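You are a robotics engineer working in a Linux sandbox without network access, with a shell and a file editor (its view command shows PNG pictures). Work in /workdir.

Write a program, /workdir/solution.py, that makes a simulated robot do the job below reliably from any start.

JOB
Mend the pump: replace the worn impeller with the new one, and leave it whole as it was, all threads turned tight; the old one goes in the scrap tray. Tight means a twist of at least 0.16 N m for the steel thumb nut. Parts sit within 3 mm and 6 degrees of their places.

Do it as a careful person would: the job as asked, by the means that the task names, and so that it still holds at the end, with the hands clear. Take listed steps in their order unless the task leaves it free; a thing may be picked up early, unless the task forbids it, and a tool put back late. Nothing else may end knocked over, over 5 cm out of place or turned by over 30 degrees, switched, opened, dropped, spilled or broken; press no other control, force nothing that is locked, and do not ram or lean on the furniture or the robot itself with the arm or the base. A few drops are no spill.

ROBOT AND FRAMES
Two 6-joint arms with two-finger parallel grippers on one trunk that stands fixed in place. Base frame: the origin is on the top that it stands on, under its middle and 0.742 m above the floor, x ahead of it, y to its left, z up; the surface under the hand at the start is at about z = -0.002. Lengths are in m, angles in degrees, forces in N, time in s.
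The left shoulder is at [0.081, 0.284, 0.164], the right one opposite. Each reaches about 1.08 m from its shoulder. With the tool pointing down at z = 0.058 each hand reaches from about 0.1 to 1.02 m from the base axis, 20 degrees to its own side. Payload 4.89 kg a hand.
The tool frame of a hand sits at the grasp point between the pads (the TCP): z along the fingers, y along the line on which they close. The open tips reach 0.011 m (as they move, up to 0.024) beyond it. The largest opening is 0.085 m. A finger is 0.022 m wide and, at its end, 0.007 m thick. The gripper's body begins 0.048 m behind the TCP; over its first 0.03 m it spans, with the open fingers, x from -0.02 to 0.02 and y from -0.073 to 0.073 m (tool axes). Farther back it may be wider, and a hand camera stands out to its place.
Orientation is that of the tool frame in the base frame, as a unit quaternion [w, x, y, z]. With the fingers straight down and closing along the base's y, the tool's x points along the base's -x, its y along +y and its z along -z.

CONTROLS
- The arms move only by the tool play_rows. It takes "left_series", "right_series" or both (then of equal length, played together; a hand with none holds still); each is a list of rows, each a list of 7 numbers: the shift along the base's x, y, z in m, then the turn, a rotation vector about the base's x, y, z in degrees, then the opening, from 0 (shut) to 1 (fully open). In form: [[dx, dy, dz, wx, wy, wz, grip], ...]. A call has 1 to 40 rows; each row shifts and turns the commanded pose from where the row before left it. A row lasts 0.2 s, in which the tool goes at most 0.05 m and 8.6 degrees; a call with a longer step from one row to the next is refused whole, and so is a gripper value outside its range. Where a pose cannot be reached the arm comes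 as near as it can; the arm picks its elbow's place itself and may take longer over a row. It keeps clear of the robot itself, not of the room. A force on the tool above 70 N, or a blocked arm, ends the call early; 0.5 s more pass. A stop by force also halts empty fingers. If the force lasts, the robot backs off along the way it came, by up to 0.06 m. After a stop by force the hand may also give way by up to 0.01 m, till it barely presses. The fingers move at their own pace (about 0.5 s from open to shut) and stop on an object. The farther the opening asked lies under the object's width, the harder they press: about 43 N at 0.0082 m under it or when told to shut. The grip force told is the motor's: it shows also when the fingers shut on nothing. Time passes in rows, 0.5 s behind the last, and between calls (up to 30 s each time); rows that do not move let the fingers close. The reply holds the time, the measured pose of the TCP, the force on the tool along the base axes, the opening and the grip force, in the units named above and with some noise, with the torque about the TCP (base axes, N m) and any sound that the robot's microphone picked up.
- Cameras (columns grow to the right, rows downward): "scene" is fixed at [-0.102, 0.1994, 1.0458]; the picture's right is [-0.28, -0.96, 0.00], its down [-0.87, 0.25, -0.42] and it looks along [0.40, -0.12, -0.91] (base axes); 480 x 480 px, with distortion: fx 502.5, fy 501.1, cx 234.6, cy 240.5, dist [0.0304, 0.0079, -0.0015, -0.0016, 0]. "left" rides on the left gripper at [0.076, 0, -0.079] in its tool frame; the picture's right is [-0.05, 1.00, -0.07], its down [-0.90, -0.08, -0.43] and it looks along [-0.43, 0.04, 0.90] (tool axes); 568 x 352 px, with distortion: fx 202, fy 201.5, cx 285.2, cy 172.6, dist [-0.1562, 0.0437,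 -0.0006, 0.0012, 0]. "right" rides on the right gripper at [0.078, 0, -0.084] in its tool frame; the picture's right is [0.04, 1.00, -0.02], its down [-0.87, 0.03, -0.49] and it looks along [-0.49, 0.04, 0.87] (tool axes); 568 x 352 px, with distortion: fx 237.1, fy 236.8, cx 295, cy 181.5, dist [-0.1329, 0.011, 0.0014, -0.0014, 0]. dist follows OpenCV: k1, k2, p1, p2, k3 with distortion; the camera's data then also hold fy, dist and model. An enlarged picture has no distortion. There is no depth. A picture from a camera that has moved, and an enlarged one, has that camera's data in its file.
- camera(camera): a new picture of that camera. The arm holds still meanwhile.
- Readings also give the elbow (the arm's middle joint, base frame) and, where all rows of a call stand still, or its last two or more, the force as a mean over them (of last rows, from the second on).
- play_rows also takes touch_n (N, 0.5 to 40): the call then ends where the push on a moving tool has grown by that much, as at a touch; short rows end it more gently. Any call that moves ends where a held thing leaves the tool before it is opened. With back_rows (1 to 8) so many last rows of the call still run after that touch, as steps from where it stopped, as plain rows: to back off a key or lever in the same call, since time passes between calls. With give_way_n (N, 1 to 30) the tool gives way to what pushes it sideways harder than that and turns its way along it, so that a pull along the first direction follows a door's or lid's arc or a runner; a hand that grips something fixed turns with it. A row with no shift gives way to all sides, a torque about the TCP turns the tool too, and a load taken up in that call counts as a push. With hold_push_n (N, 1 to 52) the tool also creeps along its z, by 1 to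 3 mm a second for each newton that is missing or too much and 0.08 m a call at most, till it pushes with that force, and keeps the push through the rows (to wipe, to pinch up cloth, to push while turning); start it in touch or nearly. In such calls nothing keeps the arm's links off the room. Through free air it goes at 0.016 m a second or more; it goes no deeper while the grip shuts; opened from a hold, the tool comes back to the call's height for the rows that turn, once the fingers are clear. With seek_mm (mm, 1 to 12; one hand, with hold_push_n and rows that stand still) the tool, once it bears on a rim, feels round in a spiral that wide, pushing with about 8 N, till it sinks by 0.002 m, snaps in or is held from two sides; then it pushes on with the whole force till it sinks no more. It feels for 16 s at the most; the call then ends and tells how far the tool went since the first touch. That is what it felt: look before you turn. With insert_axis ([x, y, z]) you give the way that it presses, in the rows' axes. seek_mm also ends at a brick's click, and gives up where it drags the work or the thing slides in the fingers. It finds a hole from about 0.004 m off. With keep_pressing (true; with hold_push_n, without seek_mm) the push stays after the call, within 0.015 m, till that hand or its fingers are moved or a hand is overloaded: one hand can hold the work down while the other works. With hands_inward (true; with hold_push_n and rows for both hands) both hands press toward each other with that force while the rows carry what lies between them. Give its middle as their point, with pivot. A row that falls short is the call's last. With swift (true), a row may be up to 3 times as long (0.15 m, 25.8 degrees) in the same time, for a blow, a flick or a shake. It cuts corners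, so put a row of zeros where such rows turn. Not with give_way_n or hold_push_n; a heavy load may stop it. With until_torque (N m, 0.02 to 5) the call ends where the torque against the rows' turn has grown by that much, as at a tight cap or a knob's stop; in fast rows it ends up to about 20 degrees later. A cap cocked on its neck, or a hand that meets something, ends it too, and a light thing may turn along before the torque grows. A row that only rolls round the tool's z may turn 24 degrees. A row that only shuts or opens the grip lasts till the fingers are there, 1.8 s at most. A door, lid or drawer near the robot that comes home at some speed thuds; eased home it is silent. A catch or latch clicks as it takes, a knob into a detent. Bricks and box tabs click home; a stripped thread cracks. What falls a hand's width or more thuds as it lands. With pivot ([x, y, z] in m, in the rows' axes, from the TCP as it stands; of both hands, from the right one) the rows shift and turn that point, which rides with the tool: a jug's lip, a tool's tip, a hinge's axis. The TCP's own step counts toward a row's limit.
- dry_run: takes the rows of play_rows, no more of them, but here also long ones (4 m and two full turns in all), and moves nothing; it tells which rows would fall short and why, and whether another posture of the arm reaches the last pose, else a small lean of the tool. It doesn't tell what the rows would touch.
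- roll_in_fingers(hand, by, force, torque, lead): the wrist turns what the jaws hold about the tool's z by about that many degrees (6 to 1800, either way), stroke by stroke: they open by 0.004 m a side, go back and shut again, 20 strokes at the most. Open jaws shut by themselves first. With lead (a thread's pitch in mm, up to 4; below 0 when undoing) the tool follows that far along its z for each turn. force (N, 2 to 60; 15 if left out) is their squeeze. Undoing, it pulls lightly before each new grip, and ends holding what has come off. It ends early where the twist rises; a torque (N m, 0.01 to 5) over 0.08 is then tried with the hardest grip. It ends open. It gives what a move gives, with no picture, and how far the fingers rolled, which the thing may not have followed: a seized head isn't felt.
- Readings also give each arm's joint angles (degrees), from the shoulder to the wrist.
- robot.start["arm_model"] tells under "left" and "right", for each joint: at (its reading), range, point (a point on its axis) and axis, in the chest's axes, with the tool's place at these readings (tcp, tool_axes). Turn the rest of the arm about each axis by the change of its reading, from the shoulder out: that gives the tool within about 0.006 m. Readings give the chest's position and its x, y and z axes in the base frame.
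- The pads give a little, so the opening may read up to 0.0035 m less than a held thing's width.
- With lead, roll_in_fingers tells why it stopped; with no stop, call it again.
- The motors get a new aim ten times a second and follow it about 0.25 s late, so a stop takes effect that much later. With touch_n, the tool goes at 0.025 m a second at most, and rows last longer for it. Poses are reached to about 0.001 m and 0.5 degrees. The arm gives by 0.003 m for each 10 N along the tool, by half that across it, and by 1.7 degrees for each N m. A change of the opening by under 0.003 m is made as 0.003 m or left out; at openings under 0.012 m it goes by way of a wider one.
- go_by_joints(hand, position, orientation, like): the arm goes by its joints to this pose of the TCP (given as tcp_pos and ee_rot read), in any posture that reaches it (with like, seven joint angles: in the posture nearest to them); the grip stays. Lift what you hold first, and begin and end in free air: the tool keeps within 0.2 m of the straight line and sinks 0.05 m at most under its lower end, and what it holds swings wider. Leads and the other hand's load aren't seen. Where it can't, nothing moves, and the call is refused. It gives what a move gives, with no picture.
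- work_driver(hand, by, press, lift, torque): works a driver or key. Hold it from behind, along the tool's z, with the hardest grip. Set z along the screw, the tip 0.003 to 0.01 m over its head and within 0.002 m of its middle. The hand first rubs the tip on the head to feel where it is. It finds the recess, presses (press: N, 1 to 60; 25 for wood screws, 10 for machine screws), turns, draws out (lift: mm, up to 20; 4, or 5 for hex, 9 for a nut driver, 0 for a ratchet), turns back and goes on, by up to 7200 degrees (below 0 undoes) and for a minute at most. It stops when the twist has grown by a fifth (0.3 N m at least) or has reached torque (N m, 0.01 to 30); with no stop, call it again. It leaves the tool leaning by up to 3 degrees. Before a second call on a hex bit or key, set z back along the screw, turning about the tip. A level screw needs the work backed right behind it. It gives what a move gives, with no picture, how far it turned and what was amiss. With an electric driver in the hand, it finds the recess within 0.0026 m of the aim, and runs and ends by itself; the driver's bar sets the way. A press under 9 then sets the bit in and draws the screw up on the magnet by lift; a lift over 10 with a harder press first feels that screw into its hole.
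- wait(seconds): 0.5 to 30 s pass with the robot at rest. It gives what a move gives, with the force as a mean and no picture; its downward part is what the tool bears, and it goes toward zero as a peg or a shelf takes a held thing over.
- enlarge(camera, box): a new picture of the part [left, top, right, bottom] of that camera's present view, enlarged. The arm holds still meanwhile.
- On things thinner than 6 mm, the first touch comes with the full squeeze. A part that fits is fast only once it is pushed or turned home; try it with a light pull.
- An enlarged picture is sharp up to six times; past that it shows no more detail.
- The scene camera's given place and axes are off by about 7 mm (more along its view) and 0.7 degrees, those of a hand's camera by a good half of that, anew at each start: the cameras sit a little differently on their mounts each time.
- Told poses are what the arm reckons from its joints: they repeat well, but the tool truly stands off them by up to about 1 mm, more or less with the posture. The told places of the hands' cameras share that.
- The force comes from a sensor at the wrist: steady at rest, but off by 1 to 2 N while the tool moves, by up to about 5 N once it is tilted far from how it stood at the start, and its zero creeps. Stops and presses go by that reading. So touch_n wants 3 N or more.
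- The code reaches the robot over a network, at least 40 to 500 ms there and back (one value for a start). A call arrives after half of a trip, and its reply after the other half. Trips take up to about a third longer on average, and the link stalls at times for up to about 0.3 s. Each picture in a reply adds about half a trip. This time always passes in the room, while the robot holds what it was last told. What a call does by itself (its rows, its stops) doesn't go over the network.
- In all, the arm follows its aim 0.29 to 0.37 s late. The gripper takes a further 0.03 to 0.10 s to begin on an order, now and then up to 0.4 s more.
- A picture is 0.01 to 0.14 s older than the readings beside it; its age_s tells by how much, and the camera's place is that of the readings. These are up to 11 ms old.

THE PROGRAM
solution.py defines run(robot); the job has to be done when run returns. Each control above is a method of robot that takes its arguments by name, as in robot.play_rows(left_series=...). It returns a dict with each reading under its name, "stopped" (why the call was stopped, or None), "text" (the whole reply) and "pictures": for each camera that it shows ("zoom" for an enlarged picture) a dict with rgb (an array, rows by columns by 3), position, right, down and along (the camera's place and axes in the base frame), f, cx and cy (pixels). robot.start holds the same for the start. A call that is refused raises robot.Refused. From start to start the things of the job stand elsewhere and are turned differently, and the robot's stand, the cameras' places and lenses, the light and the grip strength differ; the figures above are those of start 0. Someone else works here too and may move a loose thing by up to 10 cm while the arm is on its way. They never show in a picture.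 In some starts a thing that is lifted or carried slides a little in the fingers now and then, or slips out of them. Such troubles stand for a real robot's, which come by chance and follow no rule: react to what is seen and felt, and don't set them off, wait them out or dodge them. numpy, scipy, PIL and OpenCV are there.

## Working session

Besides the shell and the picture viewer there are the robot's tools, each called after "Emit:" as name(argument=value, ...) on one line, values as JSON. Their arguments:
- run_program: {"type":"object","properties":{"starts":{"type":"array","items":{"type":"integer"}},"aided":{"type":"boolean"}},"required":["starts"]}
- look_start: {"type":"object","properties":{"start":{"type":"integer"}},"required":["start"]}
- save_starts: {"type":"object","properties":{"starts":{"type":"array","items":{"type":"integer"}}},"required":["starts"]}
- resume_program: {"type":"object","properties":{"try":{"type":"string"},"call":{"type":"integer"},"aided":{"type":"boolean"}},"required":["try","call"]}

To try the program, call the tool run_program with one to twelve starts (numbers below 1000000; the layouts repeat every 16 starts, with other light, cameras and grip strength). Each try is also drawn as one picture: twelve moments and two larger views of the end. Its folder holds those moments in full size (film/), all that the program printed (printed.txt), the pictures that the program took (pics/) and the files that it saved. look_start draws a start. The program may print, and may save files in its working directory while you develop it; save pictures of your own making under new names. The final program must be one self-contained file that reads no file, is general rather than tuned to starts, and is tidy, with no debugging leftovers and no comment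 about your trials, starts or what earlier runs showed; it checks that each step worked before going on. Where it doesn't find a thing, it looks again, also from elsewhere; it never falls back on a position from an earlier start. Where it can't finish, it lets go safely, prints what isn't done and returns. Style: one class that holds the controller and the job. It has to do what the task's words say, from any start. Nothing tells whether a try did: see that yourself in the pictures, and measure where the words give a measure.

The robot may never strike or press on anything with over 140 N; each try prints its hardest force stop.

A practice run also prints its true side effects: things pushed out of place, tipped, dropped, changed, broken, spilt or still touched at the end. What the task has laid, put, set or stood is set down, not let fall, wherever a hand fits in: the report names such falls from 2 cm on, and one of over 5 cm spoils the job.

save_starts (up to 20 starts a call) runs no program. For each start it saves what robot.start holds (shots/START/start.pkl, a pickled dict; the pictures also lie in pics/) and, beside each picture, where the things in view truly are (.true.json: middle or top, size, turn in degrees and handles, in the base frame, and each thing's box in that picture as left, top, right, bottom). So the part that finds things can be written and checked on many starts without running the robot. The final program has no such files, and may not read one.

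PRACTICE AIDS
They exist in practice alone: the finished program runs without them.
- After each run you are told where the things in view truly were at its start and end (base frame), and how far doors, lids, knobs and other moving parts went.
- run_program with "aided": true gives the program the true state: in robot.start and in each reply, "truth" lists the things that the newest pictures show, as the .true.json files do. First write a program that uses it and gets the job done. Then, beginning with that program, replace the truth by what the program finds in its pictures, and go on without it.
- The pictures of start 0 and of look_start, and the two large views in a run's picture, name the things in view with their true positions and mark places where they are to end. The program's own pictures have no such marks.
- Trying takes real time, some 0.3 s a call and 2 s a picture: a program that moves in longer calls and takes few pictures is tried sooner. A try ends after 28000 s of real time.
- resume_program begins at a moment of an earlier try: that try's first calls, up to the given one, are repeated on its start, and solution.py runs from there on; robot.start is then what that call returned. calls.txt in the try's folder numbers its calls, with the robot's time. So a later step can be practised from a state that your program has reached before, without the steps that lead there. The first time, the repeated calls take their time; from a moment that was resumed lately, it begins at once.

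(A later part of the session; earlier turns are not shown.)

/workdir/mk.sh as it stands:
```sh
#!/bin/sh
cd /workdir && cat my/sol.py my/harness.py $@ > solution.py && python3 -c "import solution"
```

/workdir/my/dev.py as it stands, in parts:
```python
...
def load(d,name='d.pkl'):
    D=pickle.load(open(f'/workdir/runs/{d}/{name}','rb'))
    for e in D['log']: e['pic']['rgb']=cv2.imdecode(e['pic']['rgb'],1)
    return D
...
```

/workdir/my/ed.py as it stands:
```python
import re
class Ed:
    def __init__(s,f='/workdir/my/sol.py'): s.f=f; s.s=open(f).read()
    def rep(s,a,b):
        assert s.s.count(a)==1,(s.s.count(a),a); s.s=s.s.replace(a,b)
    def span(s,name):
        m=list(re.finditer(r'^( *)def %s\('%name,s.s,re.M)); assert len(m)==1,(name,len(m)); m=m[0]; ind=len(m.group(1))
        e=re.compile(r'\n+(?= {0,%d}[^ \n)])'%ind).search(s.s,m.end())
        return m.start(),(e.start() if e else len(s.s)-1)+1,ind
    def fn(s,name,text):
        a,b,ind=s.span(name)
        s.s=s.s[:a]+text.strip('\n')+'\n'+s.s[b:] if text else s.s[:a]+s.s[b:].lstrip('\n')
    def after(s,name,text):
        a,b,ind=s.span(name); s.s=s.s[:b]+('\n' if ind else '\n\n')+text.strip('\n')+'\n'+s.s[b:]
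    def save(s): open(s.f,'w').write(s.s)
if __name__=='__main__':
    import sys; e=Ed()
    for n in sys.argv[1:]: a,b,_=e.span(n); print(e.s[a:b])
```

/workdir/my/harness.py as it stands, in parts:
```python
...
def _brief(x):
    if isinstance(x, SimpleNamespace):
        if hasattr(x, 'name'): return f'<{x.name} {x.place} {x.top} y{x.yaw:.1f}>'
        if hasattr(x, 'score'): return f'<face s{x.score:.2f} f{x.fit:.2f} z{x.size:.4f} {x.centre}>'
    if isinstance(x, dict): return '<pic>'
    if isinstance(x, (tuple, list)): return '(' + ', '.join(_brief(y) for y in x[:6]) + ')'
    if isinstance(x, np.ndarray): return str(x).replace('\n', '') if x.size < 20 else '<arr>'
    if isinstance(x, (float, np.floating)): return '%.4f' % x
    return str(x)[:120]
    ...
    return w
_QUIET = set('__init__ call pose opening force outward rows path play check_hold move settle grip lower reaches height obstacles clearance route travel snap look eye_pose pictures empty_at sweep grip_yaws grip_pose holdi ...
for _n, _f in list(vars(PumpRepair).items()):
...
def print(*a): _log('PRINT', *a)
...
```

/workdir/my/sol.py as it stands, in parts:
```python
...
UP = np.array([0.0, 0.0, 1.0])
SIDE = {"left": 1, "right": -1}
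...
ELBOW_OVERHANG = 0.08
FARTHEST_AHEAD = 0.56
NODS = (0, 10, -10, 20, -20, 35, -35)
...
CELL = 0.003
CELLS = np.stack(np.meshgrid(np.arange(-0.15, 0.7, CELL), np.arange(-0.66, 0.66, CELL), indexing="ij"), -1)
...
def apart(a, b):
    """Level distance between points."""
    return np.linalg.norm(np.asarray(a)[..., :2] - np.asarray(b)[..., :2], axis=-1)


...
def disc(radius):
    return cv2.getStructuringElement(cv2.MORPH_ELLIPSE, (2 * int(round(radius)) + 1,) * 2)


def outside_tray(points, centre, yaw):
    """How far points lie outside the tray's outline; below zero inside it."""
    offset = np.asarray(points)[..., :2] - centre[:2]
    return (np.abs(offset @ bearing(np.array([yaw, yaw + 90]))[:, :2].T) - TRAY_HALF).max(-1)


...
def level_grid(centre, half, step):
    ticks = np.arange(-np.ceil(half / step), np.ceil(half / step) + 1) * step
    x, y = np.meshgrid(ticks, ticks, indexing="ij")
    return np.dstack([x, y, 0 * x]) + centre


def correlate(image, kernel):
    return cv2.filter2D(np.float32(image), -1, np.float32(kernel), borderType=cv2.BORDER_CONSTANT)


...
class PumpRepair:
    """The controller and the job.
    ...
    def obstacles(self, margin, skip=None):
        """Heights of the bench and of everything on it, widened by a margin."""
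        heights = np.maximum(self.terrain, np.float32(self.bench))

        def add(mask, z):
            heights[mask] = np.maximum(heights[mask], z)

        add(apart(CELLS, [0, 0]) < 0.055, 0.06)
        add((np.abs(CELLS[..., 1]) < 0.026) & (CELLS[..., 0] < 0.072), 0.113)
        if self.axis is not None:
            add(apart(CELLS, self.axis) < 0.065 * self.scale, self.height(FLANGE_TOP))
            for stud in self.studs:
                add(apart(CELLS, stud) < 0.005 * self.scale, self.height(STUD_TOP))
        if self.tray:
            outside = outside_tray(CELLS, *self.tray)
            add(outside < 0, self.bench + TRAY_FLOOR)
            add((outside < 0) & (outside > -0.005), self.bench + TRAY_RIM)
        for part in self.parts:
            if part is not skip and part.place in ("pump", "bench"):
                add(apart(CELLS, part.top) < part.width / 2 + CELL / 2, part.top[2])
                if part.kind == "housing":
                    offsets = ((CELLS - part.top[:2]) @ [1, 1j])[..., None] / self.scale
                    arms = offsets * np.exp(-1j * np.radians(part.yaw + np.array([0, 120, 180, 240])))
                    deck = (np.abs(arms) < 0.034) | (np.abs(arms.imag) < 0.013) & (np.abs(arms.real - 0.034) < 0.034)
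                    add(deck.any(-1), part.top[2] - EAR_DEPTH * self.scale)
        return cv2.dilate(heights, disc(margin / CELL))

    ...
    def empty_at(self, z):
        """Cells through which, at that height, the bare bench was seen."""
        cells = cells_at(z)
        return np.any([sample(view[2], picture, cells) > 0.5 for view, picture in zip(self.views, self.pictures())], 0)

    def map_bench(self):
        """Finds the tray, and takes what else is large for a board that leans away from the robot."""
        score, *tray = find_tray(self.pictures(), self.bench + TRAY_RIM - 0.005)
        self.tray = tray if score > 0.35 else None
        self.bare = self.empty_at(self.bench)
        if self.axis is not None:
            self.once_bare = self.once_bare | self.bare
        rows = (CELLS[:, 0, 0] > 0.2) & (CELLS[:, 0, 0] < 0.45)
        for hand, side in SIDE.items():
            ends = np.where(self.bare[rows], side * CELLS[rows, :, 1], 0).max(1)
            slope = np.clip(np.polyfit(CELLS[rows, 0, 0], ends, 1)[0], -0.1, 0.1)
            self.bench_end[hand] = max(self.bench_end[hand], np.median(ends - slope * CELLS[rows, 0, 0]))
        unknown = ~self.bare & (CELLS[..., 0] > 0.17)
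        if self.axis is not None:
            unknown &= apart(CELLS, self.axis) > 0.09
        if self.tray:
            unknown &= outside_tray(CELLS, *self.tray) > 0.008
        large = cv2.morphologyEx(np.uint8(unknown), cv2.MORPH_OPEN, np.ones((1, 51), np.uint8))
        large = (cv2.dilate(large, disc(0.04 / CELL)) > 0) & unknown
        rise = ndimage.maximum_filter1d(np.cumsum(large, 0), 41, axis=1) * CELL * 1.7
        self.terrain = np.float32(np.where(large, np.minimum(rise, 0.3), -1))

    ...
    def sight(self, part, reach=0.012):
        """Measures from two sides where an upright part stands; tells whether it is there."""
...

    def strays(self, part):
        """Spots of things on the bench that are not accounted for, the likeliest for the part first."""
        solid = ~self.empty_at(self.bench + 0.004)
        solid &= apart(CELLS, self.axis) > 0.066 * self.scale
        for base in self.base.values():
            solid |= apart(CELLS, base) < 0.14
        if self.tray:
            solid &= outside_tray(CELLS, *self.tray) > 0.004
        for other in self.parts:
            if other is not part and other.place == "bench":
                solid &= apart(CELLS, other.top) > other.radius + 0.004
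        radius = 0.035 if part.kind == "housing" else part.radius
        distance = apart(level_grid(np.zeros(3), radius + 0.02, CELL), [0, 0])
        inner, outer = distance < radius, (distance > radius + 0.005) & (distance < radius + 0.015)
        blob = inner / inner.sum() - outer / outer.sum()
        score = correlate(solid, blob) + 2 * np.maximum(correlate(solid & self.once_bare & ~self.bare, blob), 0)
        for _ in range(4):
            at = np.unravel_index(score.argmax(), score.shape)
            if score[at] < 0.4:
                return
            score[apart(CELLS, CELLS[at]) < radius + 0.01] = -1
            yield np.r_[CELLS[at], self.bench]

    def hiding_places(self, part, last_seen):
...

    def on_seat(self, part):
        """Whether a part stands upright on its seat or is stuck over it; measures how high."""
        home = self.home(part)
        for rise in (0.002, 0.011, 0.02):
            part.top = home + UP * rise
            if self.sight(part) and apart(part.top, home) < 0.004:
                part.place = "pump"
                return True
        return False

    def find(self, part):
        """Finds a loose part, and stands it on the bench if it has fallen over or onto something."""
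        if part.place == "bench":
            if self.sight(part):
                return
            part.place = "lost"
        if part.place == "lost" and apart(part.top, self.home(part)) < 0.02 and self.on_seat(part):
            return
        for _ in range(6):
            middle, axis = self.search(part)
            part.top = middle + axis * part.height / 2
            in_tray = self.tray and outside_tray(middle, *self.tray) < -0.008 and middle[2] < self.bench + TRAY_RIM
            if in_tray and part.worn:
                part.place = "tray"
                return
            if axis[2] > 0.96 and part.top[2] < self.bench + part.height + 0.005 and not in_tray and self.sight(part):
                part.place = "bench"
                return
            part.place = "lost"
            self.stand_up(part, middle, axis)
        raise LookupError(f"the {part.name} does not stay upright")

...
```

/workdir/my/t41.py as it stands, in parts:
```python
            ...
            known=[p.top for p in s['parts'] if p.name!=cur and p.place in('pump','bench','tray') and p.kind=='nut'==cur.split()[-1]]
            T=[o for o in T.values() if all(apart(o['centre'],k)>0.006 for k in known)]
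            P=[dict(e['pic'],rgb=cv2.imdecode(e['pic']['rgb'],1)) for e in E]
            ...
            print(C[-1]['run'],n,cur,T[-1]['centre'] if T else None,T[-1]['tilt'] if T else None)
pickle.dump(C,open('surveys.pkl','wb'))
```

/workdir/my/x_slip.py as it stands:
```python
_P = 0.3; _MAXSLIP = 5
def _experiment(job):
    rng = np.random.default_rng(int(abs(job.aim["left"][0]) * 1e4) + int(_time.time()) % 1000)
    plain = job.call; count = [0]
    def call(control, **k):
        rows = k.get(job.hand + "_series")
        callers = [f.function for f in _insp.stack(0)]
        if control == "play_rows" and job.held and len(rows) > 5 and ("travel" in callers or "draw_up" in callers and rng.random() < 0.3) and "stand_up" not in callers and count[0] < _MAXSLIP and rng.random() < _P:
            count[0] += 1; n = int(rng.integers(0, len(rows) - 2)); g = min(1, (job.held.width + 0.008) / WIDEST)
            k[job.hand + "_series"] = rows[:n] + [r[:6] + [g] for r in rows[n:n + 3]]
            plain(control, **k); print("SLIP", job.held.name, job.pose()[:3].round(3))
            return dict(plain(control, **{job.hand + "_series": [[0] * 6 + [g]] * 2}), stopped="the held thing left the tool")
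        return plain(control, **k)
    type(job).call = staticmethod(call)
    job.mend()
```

```bash
cd /workdir/my; sed -i "s/T=\[o for o in T.values() if all/T=[o for o in T.values() if o['centre'][2]<0.06 and all/" t41.py; python3 t41.py > /dev/null; cat > /tmp/e2.py <<'EOF'
from ed import *
e=Ed()
e.rep("FARTHEST_AHEAD = 0.56","FARTHEST_AHEAD = 0.6")
e.fn("strays",'''
    def strays(self, part):
        """Spots of things on the bench that are not accounted for, the likeliest for the part first."""
        clear = self.empty_at(self.bench + 0.004) | (apart(CELLS, self.axis) < 0.066 * self.scale)
        if self.tray:
            clear |= outside_tray(CELLS, *self.tray) < 0.004
        for other in self.parts:
            if other is not part and other.place == "bench":
                clear |= apart(CELLS, other.top) < other.radius + 0.004
        distance = apart(level_grid(np.zeros(3), part.span + 0.02, CELL), [0, 0])
        inner, outer = distance < part.span, (distance > part.span + 0.005) & (distance < part.span + 0.015)
        score = correlate(clear, outer / outer.sum() - inner / inner.sum())
        score *= 1 + 2 * correlate(self.once_bare & ~self.bare, inner / inner.sum())
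        for hand, side in SIDE.items():
            score[(apart(CELLS, self.base[hand]) < 0.14) | (side * CELLS[..., 1] > self.bench_end[hand])] = 0
        score[CELLS[..., 0] > FARTHEST_AHEAD - 0.04] = 0
        for _ in range(4):
            at = np.unravel_index(score.argmax(), score.shape)
            if score[at] < 0.4:
                return
            score[apart(CELLS, CELLS[at]) < part.span + 0.01] = 0
            yield np.r_[CELLS[at], self.bench]
''')
e.save()
EOF
PYTHONPATH=. python3 /tmp/e2.py; cat > t42.py <<'EOF'
import pickle,sys,inspect
from sol import *
import sol
np.set_printoptions(precision=3,suppress=True,linewidth=170)
src=inspect.getsource(PumpRepair.strays).replace("yield np.r_[CELLS[at], self.bench]","yield np.r_[CELLS[at], s0]; self.dbg=clear").replace("            if score[at] < 0.4","            s0=score[at]; self.dbg=clear\n            if score[at] < 0.2")
import textwrap; exec(textwrap.dedent(src),vars(sol)); PumpRepair.strays=sol.strays
C=pickle.load(open('surveys.pkl','rb')); ims=[]; seen={}
for c in C:
    key=(c['run'],c['name'],str(c['truth'])); seen[key]=seen.get(key,0)+1
    if seen[key]>3: continue
    j=PumpRepair.__new__(PumpRepair); vars(j).update(c['state']); j.views=c['views']; j.map_bench()
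    part=[p for p in j.parts if p.name==c['name']][0]; S=list(j.strays(part)); t=c['truth']
    print(c['run'],c['n'],c['views'][0][0][0],c['name'][:8],t and t['centre'][:2],' '.join(('*' if t and apart(s,t['centre'])<0.02 else '')+'(%.2f %.2f)%.2f'%tuple(s) for s in S))
    if t and not(S and apart(S[0],t['centre'])<0.02):
        im=np.uint8(np.dstack([j.dbg*200,j.bare*200,j.once_bare*200])); k=np.round((np.array(t['centre'][:2])-CELLS[0,0])/CELL).astype(int)
        cv2.circle(im,(int(k[1]),int(k[0])),14,(0,0,255),1); im=np.ascontiguousarray(im[::-1,::-1]); cv2.putText(im,c['run'][4:]+' %d'%c['n'],(2,13),0,0.42,(255,255,0),1); ims.append(im)
ims=ims[:9]; ims+=[0*ims[0]]*(-len(ims)%3); cv2.imwrite('m.png',np.vstack([np.hstack(ims[i:i+3]) for i in range(0,len(ims),3)]))
EOF
python3 t42.py
```

```text
Traceback (most recent call last):
  File "/workdir/my/t42.py", line 12, in <module>
    part=[p for p in j.parts if p.name==c['name']][0]; S=list(j.strays(part)); t=c['truth']
                                                         ~~~~^^^^^^^^^^^^^^^^
  File "<string>", line 9, in strays
AttributeError: 'types.SimpleNamespace' object has no attribute 'span'
```

```bash
cd /workdir/my; sed -i "s/\[0\]; S=list/[0]; part.span=max(b[0] for b in SHAPES[part.kind]['body'])*j.scale; S=list/" t42.py; python3 t42.py
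```

```text
024_start1 187 l first th None (0.30 0.29)2.45 (0.12 0.13)1.84 (0.03 -0.22)1.29 (-0.03 -0.14)1.13
024_start13 276 r new impe [0.204, -0.001] *(0.20 0.00)2.94 (0.28 -0.23)0.50 (0.38 0.18)0.44 (0.02 0.03)0.39
024_start15 168 r first th None (0.16 0.12)0.64 (0.44 -0.03)0.59 (0.56 -0.28)0.59 (0.13 0.08)0.56
024_start15 332 r shaft ca [0.297, 0.125] (0.26 0.37)3.00 *(0.30 0.13)3.00 (0.56 -0.29)0.80 (0.33 -0.16)0.73
024_start15 406 l shaft ca [0.255, 0.049] *(0.26 0.05)1.47 (-0.03 -0.05)0.95 (0.04 -0.56)0.95 (0.20 -0.15)0.94
024_start3 117 r new impe [0.022, 0.128] *(0.02 0.13)1.00 (0.13 0.22)0.71 (0.11 0.18)0.69 (0.41 -0.03)0.47
024_start3 196 l new impe [0.022, 0.128] *(0.02 0.13)1.02 (0.11 0.14)0.71 (0.41 -0.03)0.55 (-0.07 0.38)0.48
024_start3 305 l new impe [0.022, 0.128] (0.10 0.14)1.33 *(0.02 0.13)1.01 (0.41 -0.03)0.55 (0.42 0.38)0.51
024_start4 508 r shaft ca [0.473, 0.096] *(0.47 0.10)3.00 (0.00 0.05)0.82 (-0.05 -0.21)0.75 (-0.05 -0.17)0.72
024_start4 627 r shaft ca [0.473, 0.096] *(0.47 0.10)3.00 (0.09 -0.07)1.79 (0.10 -0.10)1.37 (0.11 -0.04)1.22
024_start4 689 r shaft ca [0.473, 0.096] *(0.47 0.10)3.00 (-0.05 -0.20)0.84 (-0.05 -0.17)0.76 (-0.05 -0.15)0.70
024_start6 242 r shaft ca [0.321, 0.129] *(0.32 0.13)3.00 (0.18 -0.13)0.88 (0.17 0.16)0.80 (0.55 -0.29)0.77
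024_start6 558 r housing [0.304, -0.078] *(0.31 -0.08)2.46 (0.41 -0.04)0.47 (0.27 -0.06)0.42 (0.02 -0.01)0.40
024_start6 690 r housing [0.263, -0.146] *(0.26 -0.15)2.03 (0.23 -0.17)0.59 (0.41 -0.04)0.47 (0.02 -0.02)0.41
024_start8 189 r third th None (0.15 0.12)0.66 (0.11 0.07)0.61 (0.56 -0.29)0.61 (0.38 -0.14)0.60
024_start8 350 r third th None (0.11 0.06)1.65 (0.14 0.12)1.22 (0.12 0.10)0.86 (0.55 -0.29)0.62
024_start8 480 r housing None (0.38 -0.49)1.51 (0.31 0.50)1.41 (0.10 0.59)1.36 (0.38 0.58)0.96
024_start8 630 r housing None (0.02 -0.01)0.50 (0.41 -0.13)0.45 (0.48 0.22)0.42 (-0.04 0.59)0.38
024_start8 710 l housing None (0.53 -0.19)0.70 (0.01 -0.55)0.60 (0.02 0.02)0.54 (0.41 -0.13)0.49
024_start9 227 r second t None (0.40 -0.25)0.66 (0.56 -0.28)0.65 (0.14 0.10)0.64 (0.05 -0.02)0.55
024_start9 365 r second t None (0.13 0.09)1.21 (0.11 0.05)0.99 (0.11 0.07)0.89 (0.40 -0.25)0.64
024_start9 416 l second t None (0.02 -0.58)1.05 (0.03 -0.56)0.98 (0.46 -0.27)0.95 (0.48 -0.28)0.95
024_start9 1059 r new impe [0.202, 0.208] *(0.20 0.21)2.97 (0.00 0.60)0.85 (0.04 -0.01)0.71 (0.53 0.23)0.70
024_start9 1267 r housing [0.27, 0.316] (0.27 0.34)1.53 (0.27 0.29)1.08 (0.00 0.59)0.77 (0.03 -0.01)0.64
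024_start9 1404 r housing [0.27, 0.316] (0.27 0.34)1.55 (0.28 0.29)1.06 (-0.04 0.61)0.64 (0.02 -0.01)0.60
024_start9 1422 l housing [0.27, 0.316] *(0.27 0.31)1.81 (0.27 0.36)0.77 (0.01 -0.56)0.72 (0.51 -0.27)0.57
024_start9 1548 l housing [0.43, 0.341] *(0.43 0.35)1.61 (0.46 0.31)1.10 (0.01 -0.56)0.74 (0.48 0.36)0.62
```

View /workdir/my/m.png

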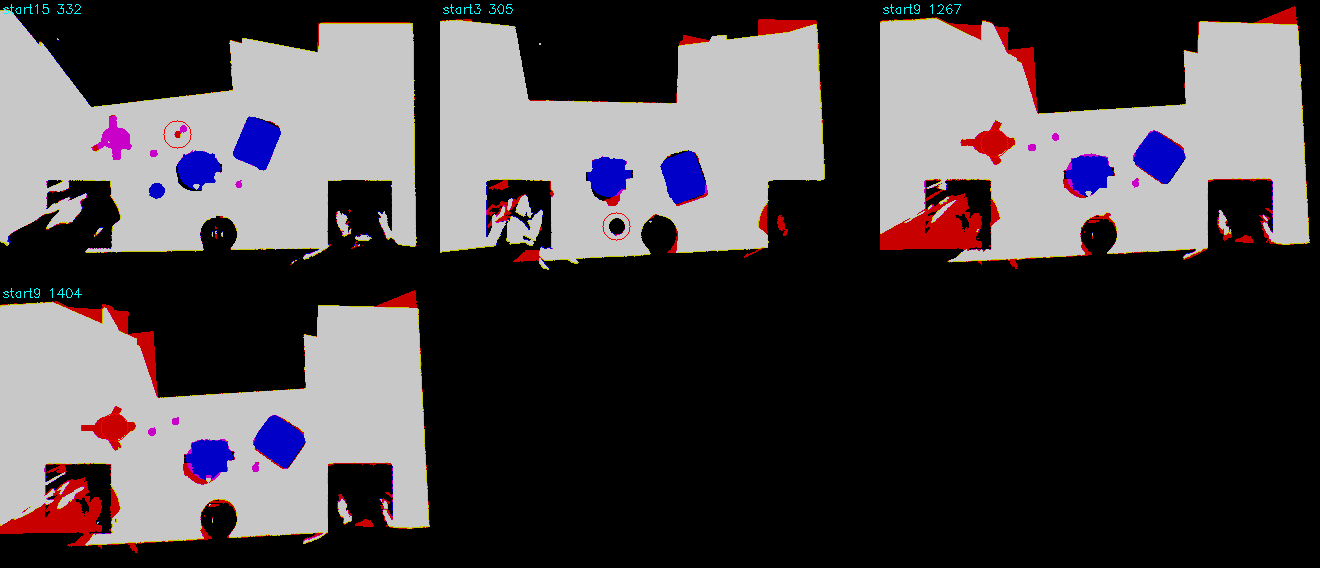

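```bash
cd /workdir; ./hl 024_start9 195 1040 150 | grep -v "TRUE\(.*housing\|.*impeller\|.*cap\|.*tray\|.*pump\)" | grep -v "< sight False\|survey" | head -90; echo; for s in 1 8 15; do echo start $s; grep "SLIP\|TRUE steel" runs/024_start$s/log.txt | sed -e 's/ rel .*//' -e 's/  */ /g' | awk '$1>140 && $1<460' | cut -c1-100 | head -12; done
```

```text
=> (0.801, [0.287 0.128 -0.001], [0.001 -0.003 1. ])
202 < sight True <first nut lost [0.287 0.127 0.007] y270.5>
202 < remove <first nut bench [0.287 0.127 0.007] y270.5>
202 > remove <second nut pump [0.149 0.079 0.127] y3.2>
203 > unscrew <second nut pump [0.149 0.079 0.127] y3.2>
206 . play 6 {'touch_n': 5} [0.149 0.078 0.140 228.006] F [0.8, -0.8, 0.2] Tz 0.02 o 0.034 g 0.0 
209 . roll 0 {'by': -1800, 'force': 30, 'torque': 0.8, 'lead': -0.8} [0.149 0.079 0.141 397.920] F [1.3, -0.9, 1.1] Tz 0.02 o 0.036 g 0.1 ['fingers ro
212 . roll 0 {'by': -1800, 'force': 30, 'torque': 0.8, 'lead': -0.8} [0.149 0.079 0.143 396.978] F [1.0, -0.1, 0.7] Tz 0.02 o 0.036 g 0.0 ['fingers ro
215 . roll 0 {'by': -1800, 'force': 30, 'torque': 0.8, 'lead': -0.8} [0.149 0.079 0.148 397.812] F [0.8, -0.4, 0.3] Tz 0.01 o 0.024 g 37.4 ['fingers r
216 TRUE nut (0.149, 0.079, 0.131) -118.0 0
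217 < unscrew <second nut hand [0.149 0.079 0.135] y3.2>
218 > set_down [0.258 0.195 0.021 360. 0. 0. ], bench
219 PRINT SLIP second nut [0.176 0.108 0.173]
220 !! set_down LookupError('the second nut slipped out of the fingers')
220 !! put_aside LookupError('the second nut slipped out of the fingers')
220 PRINT second nut slipped out of fingers
220 > remove <second nut lost [0.176 0.107 0.173 ] y3.2>
220 > ex [0.176 0.107 -0.008], 0.022, 0.008 223 TRUE nut (0.149, 0.079, 0.127) -112.0 0
223 TRUE nut (0.155, -0.022, 0.121) 69.0 0
=> (0.486, [0.177 0.098 -0.001], [-0.066 0.997 0.005])
243 > ex [-0.021 -0.435 -0.008], 0.016, 0.008 245 > ex [-0.018 0.318 -0.008], 0.016, 0.008 260 > ex [0.012 0.321 -0.008], 0.016, 0.008 275 > ex [0.399
285 > ex [0.138 0.052 0.067], 0.024, 0.046 => (0.432, [0.119 0.027 0.088], [0.966 0.050 -0.251])
291 > ex [0.221 0.056 0.067], 0.024, 0.046 => (0.439, [0.239 0.037 0.106], [-0.069 0.996 0.046])
298 > ex [0.181 0.030 0.067], 0.024, 0.046 298 > ex [0.141 0.004 0.067], 0.024, 0.046 => (0.340, [0.119 0.028 0.087], [0.965 0.071 -0.249])
307 > ex [0.223 0.009 0.067], 0.024, 0.046 => (0.337, [0.244 0.029 0.110], [-0.021 0.999 -0.005])
316 > ex [0.184 -0.017 0.067], 0.024, 0.046 => (0.312, [0.195 -0.009 0.113], [0.320 -0.891 -0.320])
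326 > ex [0.224 -0.140 -0.004], 0.028, 0.008 => (0.482, [0.234 -0.166 -0.008], [-0.353 -0.267 -0.896])
336 > ex [0.194 -0.183 -0.004], 0.028, 0.008 => (0.383, [0.182 -0.211 0.016 ], [0.593 0.804 -0.024])
346 > ex [0.237 -0.213 -0.004], 0.028, 0.008 => (0.460, [0.237 -0.232 -0.000], [-0.835 0.55 0.011])
355 > ex [0.267 -0.170 -0.004], 0.028, 0.008 => (0.452, [0.235 -0.167 -0.009], [0.010 -0.497 -0.867])
381 > ex [-0.063 0.402 -0.008], 0.016, 0.008 396 > ex [0.021 0.309 -0.008], 0.016, 0.008 411 > ex [-0.021 -0.435 -0.008], 0.016, 0.008 414 > ex [0.618
414 > change_hand 
416 !! stand_up LookupError('the fallen second nut is out of reach')
416 PRINT fallen second nut is out of reach
416 > remove <second nut lost [0.177 0.105 -0.001] y3.2>
432 > ex [0.63 0.336 -0.009], 0.016, 0.008 432 > ex [0.621 -0.408 -0.009], 0.016, 0.008 432 > ex [0. -0.384 -0.009], 0.016, 0.008 447 > ex [0.447 -0.2
456 > ex [0.220 0.056 0.067], 0.024, 0.046 => (0.340, [0.213 0.050 0.084], [0.851 0.525 0.014])
466 > ex [0.138 0.052 0.067], 0.024, 0.046 => (0.518, [0.151 0.077 0.127], [-0.155 0.344 0.925])
475 > ex [0.181 0.030 0.067], 0.024, 0.046 475 > ex [0.223 0.009 0.067], 0.024, 0.046 => (0.431, [0.243 0.029 0.111], [-0.029 0.999 -0.009])
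482 > ex [0.141 0.004 0.067], 0.024, 0.046 => (0.407, [0.138 -0.007 0.116 ], [-0.821 0.408 -0.398 ])
488 > ex [0.183 -0.017 0.067], 0.024, 0.046 => (0.335, [0.170 -0.028 0.070], [0.309 0.947 -0.080])
497 > ex [0.221 -0.140 -0.005], 0.028, 0.008 => (0.540, [0.233 -0.167 -0.010], [-0.324 -0.269 -0.906])
507 > ex [0.191 -0.183 -0.005], 0.028, 0.008 => (0.347, [0.176 -0.212 0.009], [-0.534 -0.806 0.253])
520 > ex [0.234 -0.213 -0.005], 0.028, 0.008 => (0.424, [0.245 -0.236 0.011], [-0.766 0.642 0.005])
531 > ex [0.264 -0.170 -0.005], 0.028, 0.008 => (0.512, [0.232 -0.167 -0.010], [-0.305 -0.479 -0.822])
557 > ex [0.63 0.336 -0.009], 0.016, 0.008 557 > ex [-0.048 -0.039 -0.009], 0.016, 0.008 562 > ex [0.018 -0.309 -0.009], 0.016, 0.008 577 > ex [0.621 
577 > change_hand 
579 !! stand_up LookupError('the fallen second nut is out of reach')
579 PRINT fallen second nut is out of reach
579 > remove <second nut lost [0.231 -0.169 -0.017] y3.2>
579 > ex [0.231 -0.169 -0.008], 0.022, 0.008 => (0.487, [0.236 -0.163 -0.009], [0.015 0.225 -0.974])
605 > ex [0.603 0.369 -0.008], 0.016, 0.008 605 > ex [0.603 0.291 -0.008], 0.016, 0.008 605 > ex [0.144 0.099 -0.008], 0.016, 0.008 605 > ex [0.051 -0
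614 > ex [0.223 0.009 0.067], 0.024, 0.046 => (0.339, [0.243 0.029 0.111], [-0.019 0.999 -0.004])
623 > ex [0.141 0.004 0.067], 0.024, 0.046 => (0.350, [0.134 0.023 0.096], [-0.133 0.988 0.075])
633 > ex [0.181 0.030 0.067], 0.024, 0.046 633 > ex [0.221 0.056 0.067], 0.024, 0.046 => (0.417, [0.239 0.037 0.106], [-0.084 0.995 0.044])
639 > ex [0.138 0.052 0.067], 0.024, 0.046 => (0.435, [0.118 0.027 0.088], [0.964 0.049 -0.258])
646 > ex [0.178 0.078 0.067], 0.024, 0.046 => (0.324, [0.197 0.069 0.081], [-0.455 -0.889 -0.039])
655 > ex [0.224 -0.140 -0.004], 0.028, 0.008 => (0.453, [0.238 -0.162 -0.007], [0.304 0.505 -0.807])
664 > ex [0.194 -0.183 -0.004], 0.028, 0.008 => (0.347, [0.173 -0.167 0.012], [0.824 -0.565 -0.015])
673 > ex [0.237 -0.213 -0.004], 0.028, 0.008 => (0.456, [0.237 -0.232 -0.000], [-0.809 0.586 0.011])
683 > ex [0.267 -0.170 -0.004], 0.028, 0.008 => (0.504, [0.234 -0.163 -0.01 ], [-0.163 0.202 -0.965])
708 > ex [0.132 0.093 -0.008], 0.016, 0.008 => (0.321, [0.136 0.071 0.008], [-0.998 0.041 -0.043])
716 > ex [0.603 0.366 -0.008], 0.016, 0.008 716 > ex [-0.033 0.645 -0.008], 0.016, 0.008 731 > ex [0.57 0.288 -0.008], 0.016, 0.008 731 > stand_up <se
731 > change_hand 
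733 !! stand_up LookupError('the fallen second nut is out of reach')
733 PRINT fallen second nut is out of reach
733 > remove <second nut lost [0.233 -0.161 -0.017 ] y3.2>
733 > ex [0.233 -0.161 -0.009], 0.022, 0.008 => (0.512, [0.233 -0.166 -0.008 ], [-0.446 -0.4 -0.800])
760 > ex [0.444 -0.267 -0.009], 0.016, 0.008 760 > ex [0.63 0.339 -0.009], 0.016, 0.008 760 > ex [0.144 0.474 -0.009], 0.016, 0.008 774 > ex [0.621 -0
783 > ex [0.223 0.009 0.067], 0.024, 0.046 => (0.420, [0.243 0.029 0.112], [-0.004 0.999 -0.015])
789 > ex [0.141 0.004 0.067], 0.024, 0.046 => (0.403, [0.138 0.023 0.088], [-0.055 0.984 -0.166])
795 > ex [0.181 0.030 0.067], 0.024, 0.046 795 > ex [0.220 0.056 0.067], 0.024, 0.046 => (0.347, [0.213 0.050 0.084], [0.866 0.498 0.021])
804 > ex [0.138 0.052 0.067], 0.024, 0.046 => (0.585, [0.149 0.078 0.126], [0.089 0.189 0.977])
814 > ex [0.178 0.078 0.067], 0.024, 0.046 => (0.352, [0.190 0.071 0.112], [0.254 0.925 -0.280])
823 > ex [0.221 -0.140 -0.005], 0.028, 0.008 => (0.541, [0.234 -0.167 -0.010], [-0.208 -0.303 -0.929])
834 > ex [0.191 -0.183 -0.005], 0.028, 0.008 => (0.357, [0.176 -0.213 0.006], [-0.547 -0.796 0.256])
847 > ex [0.234 -0.213 -0.005], 0.028, 0.008 => (0.410, [0.244 -0.236 0.011], [-0.759 0.65 0.003])
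858 > ex [0.264 -0.170 -0.005], 0.028, 0.008 => (0.507, [0.232 -0.166 -0.009], [-0.361 -0.350 -0.864])
884 > ex [0.441 -0.267 -0.009], 0.016, 0.008 884 > ex [0.63 0.336 -0.009], 0.016, 0.008 884 > ex [-0.048 -0.039 -0.009], 0.016, 0.008 889 > ex [0.015 
907 . play 6 {'touch_n': 5} [0.148 0.079 0.147 64.678] F [0.2, 0.0, 0.3] Tz 0.02 o 0.034 g 0.1 
911 . play 21 {'touch_n': 20} [0.148 0.079 0.187 64.678] F [0.3, 0.1, -0.5] Tz 0.0 o 0.023 g 38.2 
913 > set_down [0.253 0.191 0.021 60. 10.455 -6.036], bench
915 . play 7 {'touch_n': 5} [0.252 0.191 0.033 59.990] F [0.1, 0.0, 0.0] Tz 0.04 o 0.023 g 37.5 
916 . play 26 {'touch_n': 4} [0.253 0.191 0.020 59.990] F [0.3, -0.2, 0.7] Tz 0.04 o 0.023 g 37.2 ['stopped in row 16: touch']
918 < stand_up <second nut lost [0.255 0.195 0.005] y60.0>
918 > ex [0.255 0.195 -0.009], 0.022, 0.008 921 TRUE nut (0.257, 0.197, 0.0) -119.0 0
=> (0.800, [0.256 0.197 -0.002], [0.014 0.013 0.999])
934 < sight True <second nut lost [0.256 0.197 0.006] y60.0>
934 < remove <second nut bench [0.256 0.197 0.006] y60.0>
934 > change_hand 

start 1
 183 350.6 TRUE steel thumb nut (0.164, 0.183, 0.124) -16.0 0
 186 355.3 PRINT SLIP first thumb nut [0.183 0.198 0.165]
 230 440.6 TRUE steel thumb nut (0.257, 0.254, 0.008) 120.0 90
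 258 496.1 TRUE steel thumb nut (0.261, 0.261, 0.003) 163.0 0
 289 693.1 TRUE steel thumb nut (0.159, 0.091, 0.124) 54.0 0
 311 875.0 TRUE steel thumb nut (0.242, 0.132, 0.124) 24.0 0
 311 875.0 TRUE steel thumb nut (0.164, -0.001, 0.003) -44.0 0
 314 880.8 PRINT SLIP third thumb nut [0.316 0.149 0.066]
 318 884.4 TRUE steel thumb nut (0.298, 0.145, 0.003) -25.0 0
 354 946.3 PRINT SLIP shaft cap [0.187 0.136 0.15 ]
start 8
 154 539.4 TRUE steel thumb nut (0.3, -0.015, 0.007) 179.0 0
 154 539.4 TRUE steel thumb nut (0.158, 0.1, 0.133) -124.0 0
 176 735.8 TRUE steel thumb nut (0.24, 0.18, 0.007) 139.0 0
 176 735.8 TRUE steel thumb nut (0.157, 0.003, 0.134) -154.0 0
 179 741.1 PRINT SLIP third thumb nut [ 0.194 -0.02 0.175]
 183 745.7 TRUE steel thumb nut (0.157, 0.003, 0.129) -148.0 0
 420 1084.8 TRUE steel thumb nut (0.253, -0.059, 0.007) 176.0 0
 441 1122.8 PRINT SLIP housing [0.186 0.051 0.166]
start 15
 155 294.6 TRUE steel thumb nut (0.249, 0.062, 0.123) 26.0 0
 158 298.8 PRINT SLIP first thumb nut [0.282 0.084 0.165]
 162 302.9 TRUE steel thumb nut (0.249, 0.062, 0.119) 30.0 0
 226 390.4 TRUE steel thumb nut (0.313, 0.105, 0.004) -136.0 0
 252 570.5 TRUE steel thumb nut (0.168, 0.106, 0.124) 56.0 0
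 270 717.1 TRUE steel thumb nut (0.24, 0.194, 0.004) -42.0 0
 270 717.1 TRUE steel thumb nut (0.17, 0.014, 0.124) 42.0 0
 273 721.1 PRINT SLIP third thumb nut [0.167 0.001 0.166]
 277 725.5 TRUE steel thumb nut (0.17, 0.014, 0.119) 43.0 0
 289 772.2 TRUE steel thumb nut (0.17, 0.013, 0.123) 150.0 0
 305 799.6 TRUE steel thumb nut (0.15, -0.06, 0.004) -29.0 0
 322 834.2 PRINT SLIP shaft cap [0.306 0.032 0.133]
```

```bash
cd /workdir/my; cat > /tmp/e3.py <<'EOF'
from ed import *
e=Ed()
e.rep("clear = self.empty_at(self.bench + 0.004) |","clear = self.empty_at(self.bench + 0.4 * part.height) |")
e.rep("""        distance = apart(level_grid(np.zeros(3), part.span + 0.02, CELL), [0, 0])
        inner, outer = distance < part.span, (distance > part.span + 0.005) & (distance < part.span + 0.015)""",
"""        distance = apart(level_grid(np.zeros(3), part.radius + 0.02, CELL), [0, 0])
        inner, outer = distance < (2 * part.span + part.radius) / 3, np.abs(distance - part.radius - 0.01) < 0.005""")
e.rep("""        for _ in range(4):
            at = np.unravel_index(score.argmax(), score.shape)
            if score[at] < 0.4:""","""        for _ in range(5):
            at = np.unravel_index(score.argmax(), score.shape)
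            if score[at] < 0.4:""")
e.rep("score[apart(CELLS, CELLS[at]) < part.span + 0.01] = 0","score[apart(CELLS, CELLS[at]) < part.span + 0.015] = 0")
e.fn("on_seat",'''
    def on_seat(self, part):
        """Whether a part stands upright on its seat or is stuck over it; measures how high."""
        home, last_seen = self.home(part), part.top
        for rise in (0.002, 0.011, 0.02):
            part.top = home + UP * rise
            if self.sight(part) and apart(part.top, home) < 0.004:
                part.place = "pump"
                return True
        part.top = last_seen
        return False
''')
e.rep("apart(part.top, self.home(part)) < 0.02 and","apart(part.top, self.home(part)) < 0.06 and")
e.save()
EOF
PYTHONPATH=. python3 /tmp/e3.py; python3 t42.py | grep -v None
```

```text
024_start13 276 r new impe [0.204, -0.001] *(0.20 0.00)2.94 (0.28 -0.23)0.50 (0.38 0.18)0.44 (0.02 -0.03)0.39 (0.02 0.03)0.39
024_start15 332 r shaft ca [0.297, 0.125] (0.26 0.37)3.00 *(0.30 0.13)3.00 (0.56 -0.29)0.85 (0.33 -0.16)0.74 (0.44 -0.03)0.67
024_start15 406 l shaft ca [0.255, 0.049] *(0.26 0.05)1.47 (0.20 -0.15)0.94 (0.04 -0.56)0.88 (-0.02 0.64)0.87 (-0.03 -0.05)0.83
024_start3 117 r new impe [0.022, 0.128] *(0.02 0.13)1.00 (0.11 0.18)0.69 (0.13 0.22)0.66 (0.41 -0.03)0.49 (0.04 0.00)0.41
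024_start3 196 l new impe [0.022, 0.128] *(0.02 0.13)1.00 (0.11 0.14)0.67 (0.41 -0.03)0.54 (-0.07 0.38)0.49 (0.42 0.37)0.48
024_start3 305 l new impe [0.022, 0.128] (0.10 0.14)1.35 *(0.02 0.13)1.00 (0.41 -0.03)0.53 (0.42 0.37)0.51 (0.04 0.01)0.46
024_start4 508 r shaft ca [0.473, 0.096] *(0.47 0.10)3.00 (0.00 0.05)0.79 (-0.05 -0.21)0.76 (-0.05 -0.17)0.76 (-0.03 -0.55)0.73
024_start4 627 r shaft ca [0.473, 0.096] *(0.47 0.10)3.00 (0.09 -0.07)1.71 (0.10 -0.10)1.37 (0.11 -0.04)1.24 (0.20 0.19)0.98
024_start4 689 r shaft ca [0.473, 0.096] *(0.47 0.10)3.00 (-0.05 -0.20)0.85 (-0.05 -0.17)0.80 (0.00 0.05)0.69 (-0.03 -0.64)0.68
024_start6 242 r shaft ca [0.321, 0.129] *(0.32 0.13)3.00 (0.18 -0.13)0.88 (0.17 0.16)0.80 (0.03 -0.13)0.80 (0.55 -0.29)0.77
024_start6 558 r housing [0.304, -0.078] *(0.30 -0.07)1.81 (0.02 -0.01)0.78 (0.42 -0.03)0.52 (0.52 0.33)0.46 (0.56 -0.26)0.42
024_start6 690 r housing [0.263, -0.146] *(0.26 -0.15)1.82 (0.02 -0.01)0.80 (0.22 -0.14)0.71 (0.42 -0.03)0.56 (0.56 -0.26)0.47
024_start9 1059 r new impe [0.202, 0.208] *(0.20 0.21)2.97 (0.01 0.59)0.90 (0.04 -0.01)0.77 (0.53 0.23)0.69 (0.56 0.26)0.65
024_start9 1267 r housing [0.27, 0.316] *(0.27 0.32)2.35 (0.02 -0.00)1.00 (0.00 0.55)0.84 (0.54 0.22)0.61 (0.29 0.27)0.60
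024_start9 1404 r housing [0.27, 0.316] *(0.27 0.32)2.33 (0.02 -0.00)0.94 (-0.01 0.54)0.77 (0.29 0.27)0.60 (0.41 0.16)0.58
024_start9 1422 l housing [0.27, 0.316] *(0.27 0.31)2.13 (0.01 0.01)0.81 (0.43 -0.22)0.59 (0.40 0.14)0.57 (0.29 0.27)0.55
024_start9 1548 l housing [0.43, 0.341] *(0.44 0.34)2.39 (0.01 0.01)0.82 (0.42 -0.22)0.58 (0.40 0.14)0.58 (0.50 -0.25)0.56
```

```bash
cd /workdir; ./hl 024_start4 495 700 150 | grep -v "TRUE\(.*housing\|.*impeller\|.*nut\|.*tray\|.*pump\)" | grep -v "< sight False\|survey" | head -24; ls runs/024_start4/film | head -20
```

```text
498 !! stand_up LookupError('the fingers did not close on the shaft cap')
498 PRINT fingers did not close on shaft cap
498 > fit_cap <shaft cap lost [0.400 0.118 0.004] y149.9>, <new impeller pump [0.173 -0.079 0.094] y25.6>
498 > ex [0.400 0.118 -0.005], 0.022, 0.008 505 TRUE shaft cap (0.473, 0.096, 0.004) 61.0 90
=> (0.024, [0.386 0.116 0.002], [-0.005 0.037 0.999])
525 > ex [0.474 0.096 -0.005], 0.016, 0.008 525 > ex [-0.027 -0.369 -0.005], 0.016, 0.008 528 > ex [-0.036 -0.654 -0.005], 0.016, 0.008 532 > ex [0.00
541 > ex [0.176 -0.030 0.073], 0.024, 0.046 => (0.502, [0.164 -0.054 0.079], [0.307 -0.901 -0.305])
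551 > ex [0.213 -0.106 0.073], 0.024, 0.046 => (0.524, [0.197 -0.084 0.079], [-0.952 0.286 -0.099])
561 > ex [0.173 -0.079 0.073], 0.024, 0.046 561 > ex [0.132 -0.051 0.073], 0.024, 0.046 => (0.495, [0.149 -0.076 0.075], [0.986 -0.165 0.015])
570 > ex [0.169 -0.128 0.073], 0.024, 0.046 => (0.449, [0.160 -0.100 0.083], [0.036 -0.939 -0.340])
580 > ex [0.128 -0.100 0.073], 0.024, 0.046 => (0.407, [0.143 -0.082 0.090], [0.997 -0.038 -0.054])
590 > ex [-0.011 -0.181 -0.001], 0.028, 0.008 => (0.472, [-0.031 -0.157 0.015], [0.978 -0.206 -0.021])
599 > ex [-0.016 -0.233 -0.001], 0.028, 0.008 => (0.480, [-0.004 -0.214 0.008], [-0.062 -0.968 -0.241])
608 > ex [0.035 -0.238 -0.001], 0.028, 0.008 => (0.545, [0.009 -0.226 0.014], [0.825 -0.564 -0.008])
618 > ex [0.040 -0.186 -0.001], 0.028, 0.008 => (0.509, [0.026 -0.200 0.008], [0.802 -0.534 -0.265])
644 > ex [0.474 0.096 -0.005], 0.016, 0.008 644 > ex [0.093 -0.072 -0.005], 0.016, 0.008 => (0.315, [0.109 -0.069 0.008], [-0.900 0.059 -0.430])
654 > ex [-0.036 -0.33 -0.005], 0.016, 0.008 657 > ex [0.594 0.18 -0.005], 0.016, 0.008 657 > stand_up <shaft cap lost [0.015 -0.230 0.014] y149.9>, [
662 . play 8 {'touch_n': 5} [0.008 -0.223 0.041 307.589] F [-0.1, 0.0, 1.8] Tz 0.02 o 0.026 g 1.1 ['stopped in row 8: touch']
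679 !! stand_up LookupError('something is in the way of the shaft cap')
679 PRINT something is in way of shaft cap
679 > fit_cap <shaft cap lost [0.015 -0.230 0.014] y149.9>, <new impeller pump [0.173 -0.079 0.094] y25.6>
679 > ex [0.015 -0.230 -0.005], 0.022, 0.008 => (0.520, [0.009 -0.226 0.009], [0.827 -0.561 -0.014])
00_0s.png
01_39s.png
02_77s.png
03_108s.png
04_304s.png
05_652s.png
06_944s.png
07_1303s.png
08_1791s.png
09_2095s.png
10_2449s.png
11_2784s.png
```

```bash
cd /workdir; ./hl 024_start4 440 498 150 | grep -v "TRUE\(.*housing\|.*impeller\|.*nut\|.*tray\|.*pump\)" | grep -v "< sight False\|survey" | tail -22;  ./lg 024_start4 488 498 150 | grep " \. "; cd my; cat > t43.py <<'EOF'
import pickle
from sol import *
C=pickle.load(open('surveys.pkl','rb')); c=[c for c in C if c['run']=='024_start4'][0]
j=PumpRepair.__new__(PumpRepair); vars(j).update(c['state']); j.views=c['views']; j.map_bench()
im=np.uint8(np.dstack([j.bare*200,j.bare*200,np.clip(j.obstacles(0)*850,0,255)])); k=np.round((np.array(c['truth']['centre'][:2])-CELLS[0,0])/CELL).astype(int)
cv2.circle(im,(int(k[1]),int(k[0])),8,(255,255,255),1); im=im[::-1,::-1]
f=cv2.imread('/workdir/runs/024_start4/film/07_1303s.png'); f=cv2.resize(f,None,fx=len(im)*1.5/len(f),fy=len(im)*1.5/len(f))
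im=cv2.resize(im,(int(im.shape[1]*1.5),len(f)))
cv2.imwrite('m.png',np.hstack([im,f]))
EOF
python3 t43.py
```

```text
475 > set_down [0.390 0.128 0.025 150. -17.5 -30.310], bench
477 . play 7 {'touch_n': 5} [0.390 0.127 0.037 149.858] F [0.5, 1.2, 0.7] Tz -0.1 o 0.017 g 42.8 
478 . play 26 {'touch_n': 4} [0.390 0.127 0.021 149.858] F [-0.8, 0.2, 1.5] Tz 0.04 o 0.017 g 41.9 ['stopped in row 18: touch']
480 < stand_up <shaft cap lost [0.405 0.119 0.009] y149.9>
480 > ex [0.405 0.119 -0.005], 0.022, 0.008 483 TRUE shaft cap (0.394, 0.121, 0.004) 65.0 90
=> (0.890, [0.393 0.121 0.004], [0.903 -0.429 0.008])
489 > stand_up <shaft cap lost [0.400 0.118 0.004] y149.9>, [0.393 0.121 0.004], [0.903 -0.429 0.008]
492 . play 11 {'touch_n': 5} [0.394 0.122 0.024 154.594] F [0.4, -1.1, 1.3] Tz 0.01 o 0.026 g 0.0 
498 !! stand_up LookupError('the fingers did not close on the shaft cap')
498 PRINT fingers did not close on shaft cap
498 > fit_cap <shaft cap lost [0.400 0.118 0.004] y149.9>, <new impeller pump [0.173 -0.079 0.094] y25.6>
498 > ex [0.400 0.118 -0.005], 0.022, 0.008 
 488 1062.7 . play 18 [0.356 0.1539 0.1744 330.0776] F [-0.4, 0.2, 1.2] Tz 0.03 o 0.0267 g 0.1 
 491 1073.0 . play 28 [0.3942 0.1218 0.0646 154.5945] F [0.0, -0.9, 1.7] Tz -0.01 o 0.0267 g 0.1 
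 492 1075.9 . play 11 {'touch_n': 5} [0.3946 0.1222 0.0248 154.5945] F [0.4, -1.1, 1.3] Tz 0.01 o 0.0267 g 0.0 
 493 1076.9 . play 1 [0.3945 0.1222 0.0238 154.5945] F [-0.3, -0.7, 1.2] Tz 0.02 o 0.0267 g 0.0 
 494 1077.8 . play 1 [0.3945 0.1222 0.024 154.5945] F [-0.1, -0.8, 1.6] Tz 0.02 o 0.0267 g 0.1 
 495 1078.7 . play 1 [0.3938 0.1218 0.024 154.5945] F [-0.2, -0.5, 1.4] Tz 0.01 o 0.0267 g 0.1 
 496 1080.0 . play 3 [0.3938 0.1218 0.024 154.5945] F [-0.1, -0.4, 1.6] Tz 0.01 o 0.0267 g 0.1 
 497 1081.3 . play 2 [0.3938 0.1217 0.0239 154.5945] F [-0.3, -0.8, 1.3] Tz 0.01 o 0.0 g 34.3 
 498 1082.6 . play 2 [0.3938 0.1217 0.0239 154.5945] F [-0.1, -0.6, 1.4] Tz 0.01 o 0.0267 g 0.1 
```

View /workdir/my/m.png

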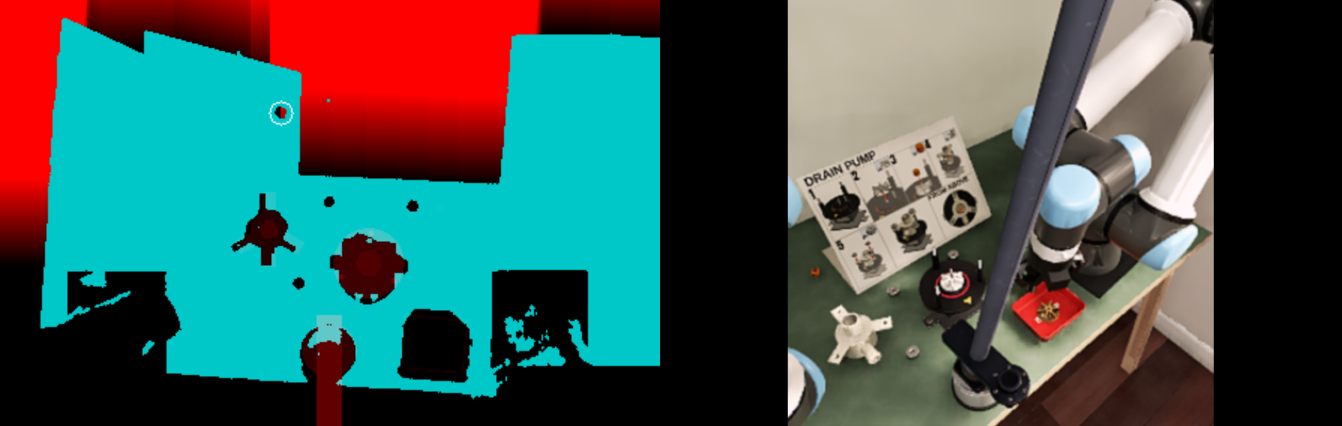

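```bash
cd /workdir/my; cat > /tmp/e4.py <<'EOF'
from ed import *
e=Ed()
e.rep("large = (cv2.dilate(large, disc(0.04 / CELL)) > 0) & unknown","large = ndimage.binary_propagation(large, mask=(cv2.dilate(large, disc(0.04 / CELL)) > 0) & unknown)")
e.rep("""            score[(apart(CELLS, self.base[hand]) < 0.14) | (side * CELLS[..., 1] > self.bench_end[hand])] = 0
        score[CELLS[..., 0] > FARTHEST_AHEAD - 0.04] = 0""","""            score[((CELLS - self.base[hand][:2]) * [1, -side] < 0.1).all(-1)] = 0
            score[side * CELLS[..., 1] > self.bench_end[hand]] = 0
        score[(CELLS[..., 0] > FARTHEST_AHEAD - 0.06) | (apart(CELLS, [0, 0]) < TRUNK_FOOT)] = 0""")
e.rep("add(apart(CELLS, [0, 0]) < 0.055, 0.06)","add(apart(CELLS, [0, 0]) < TRUNK_FOOT, 0.06)")
e.rep("FARTHEST_AHEAD = 0.6\n","FARTHEST_AHEAD = 0.6\nTRUNK_FOOT = 0.055\n")
e.save()
h=open('harness.py').read()
h=h.replace("        if hasattr(x, 'score'): return","        if hasattr(x, 'middle'): return f'({x.score:.3f}, {x.middle}, {x.axis.round(2)})'\n        if hasattr(x, 'score'): return").replace("turning_grips steps'","turning_grips steps overreach vacant'")
open('harness.py','w').write(h)
EOF
PYTHONPATH=. python3 /tmp/e4.py; sed -i 's/_P = 0.3; _MAXSLIP = 5/_P = 0.22; _MAXSLIP = 3/' x_slip.py; cd ..; ./mk.sh my/x_slip.py
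```

```text
(no output)
```

Emit:
run_program(starts=[1,3,4,7,8,15,2,12], aided=true)

```text
start 1: the simulator could not run this start; take another

start 3: the simulator could not run this start; take another

start 4: the simulator could not run this start; take another

start 7: the simulator could not run this start; take another

start 8: the simulator could not run this start; take another

start 15: the simulator could not run this start; take another

start 2: the simulator could not run this start; take another

start 12: the simulator could not run this start; take another
```

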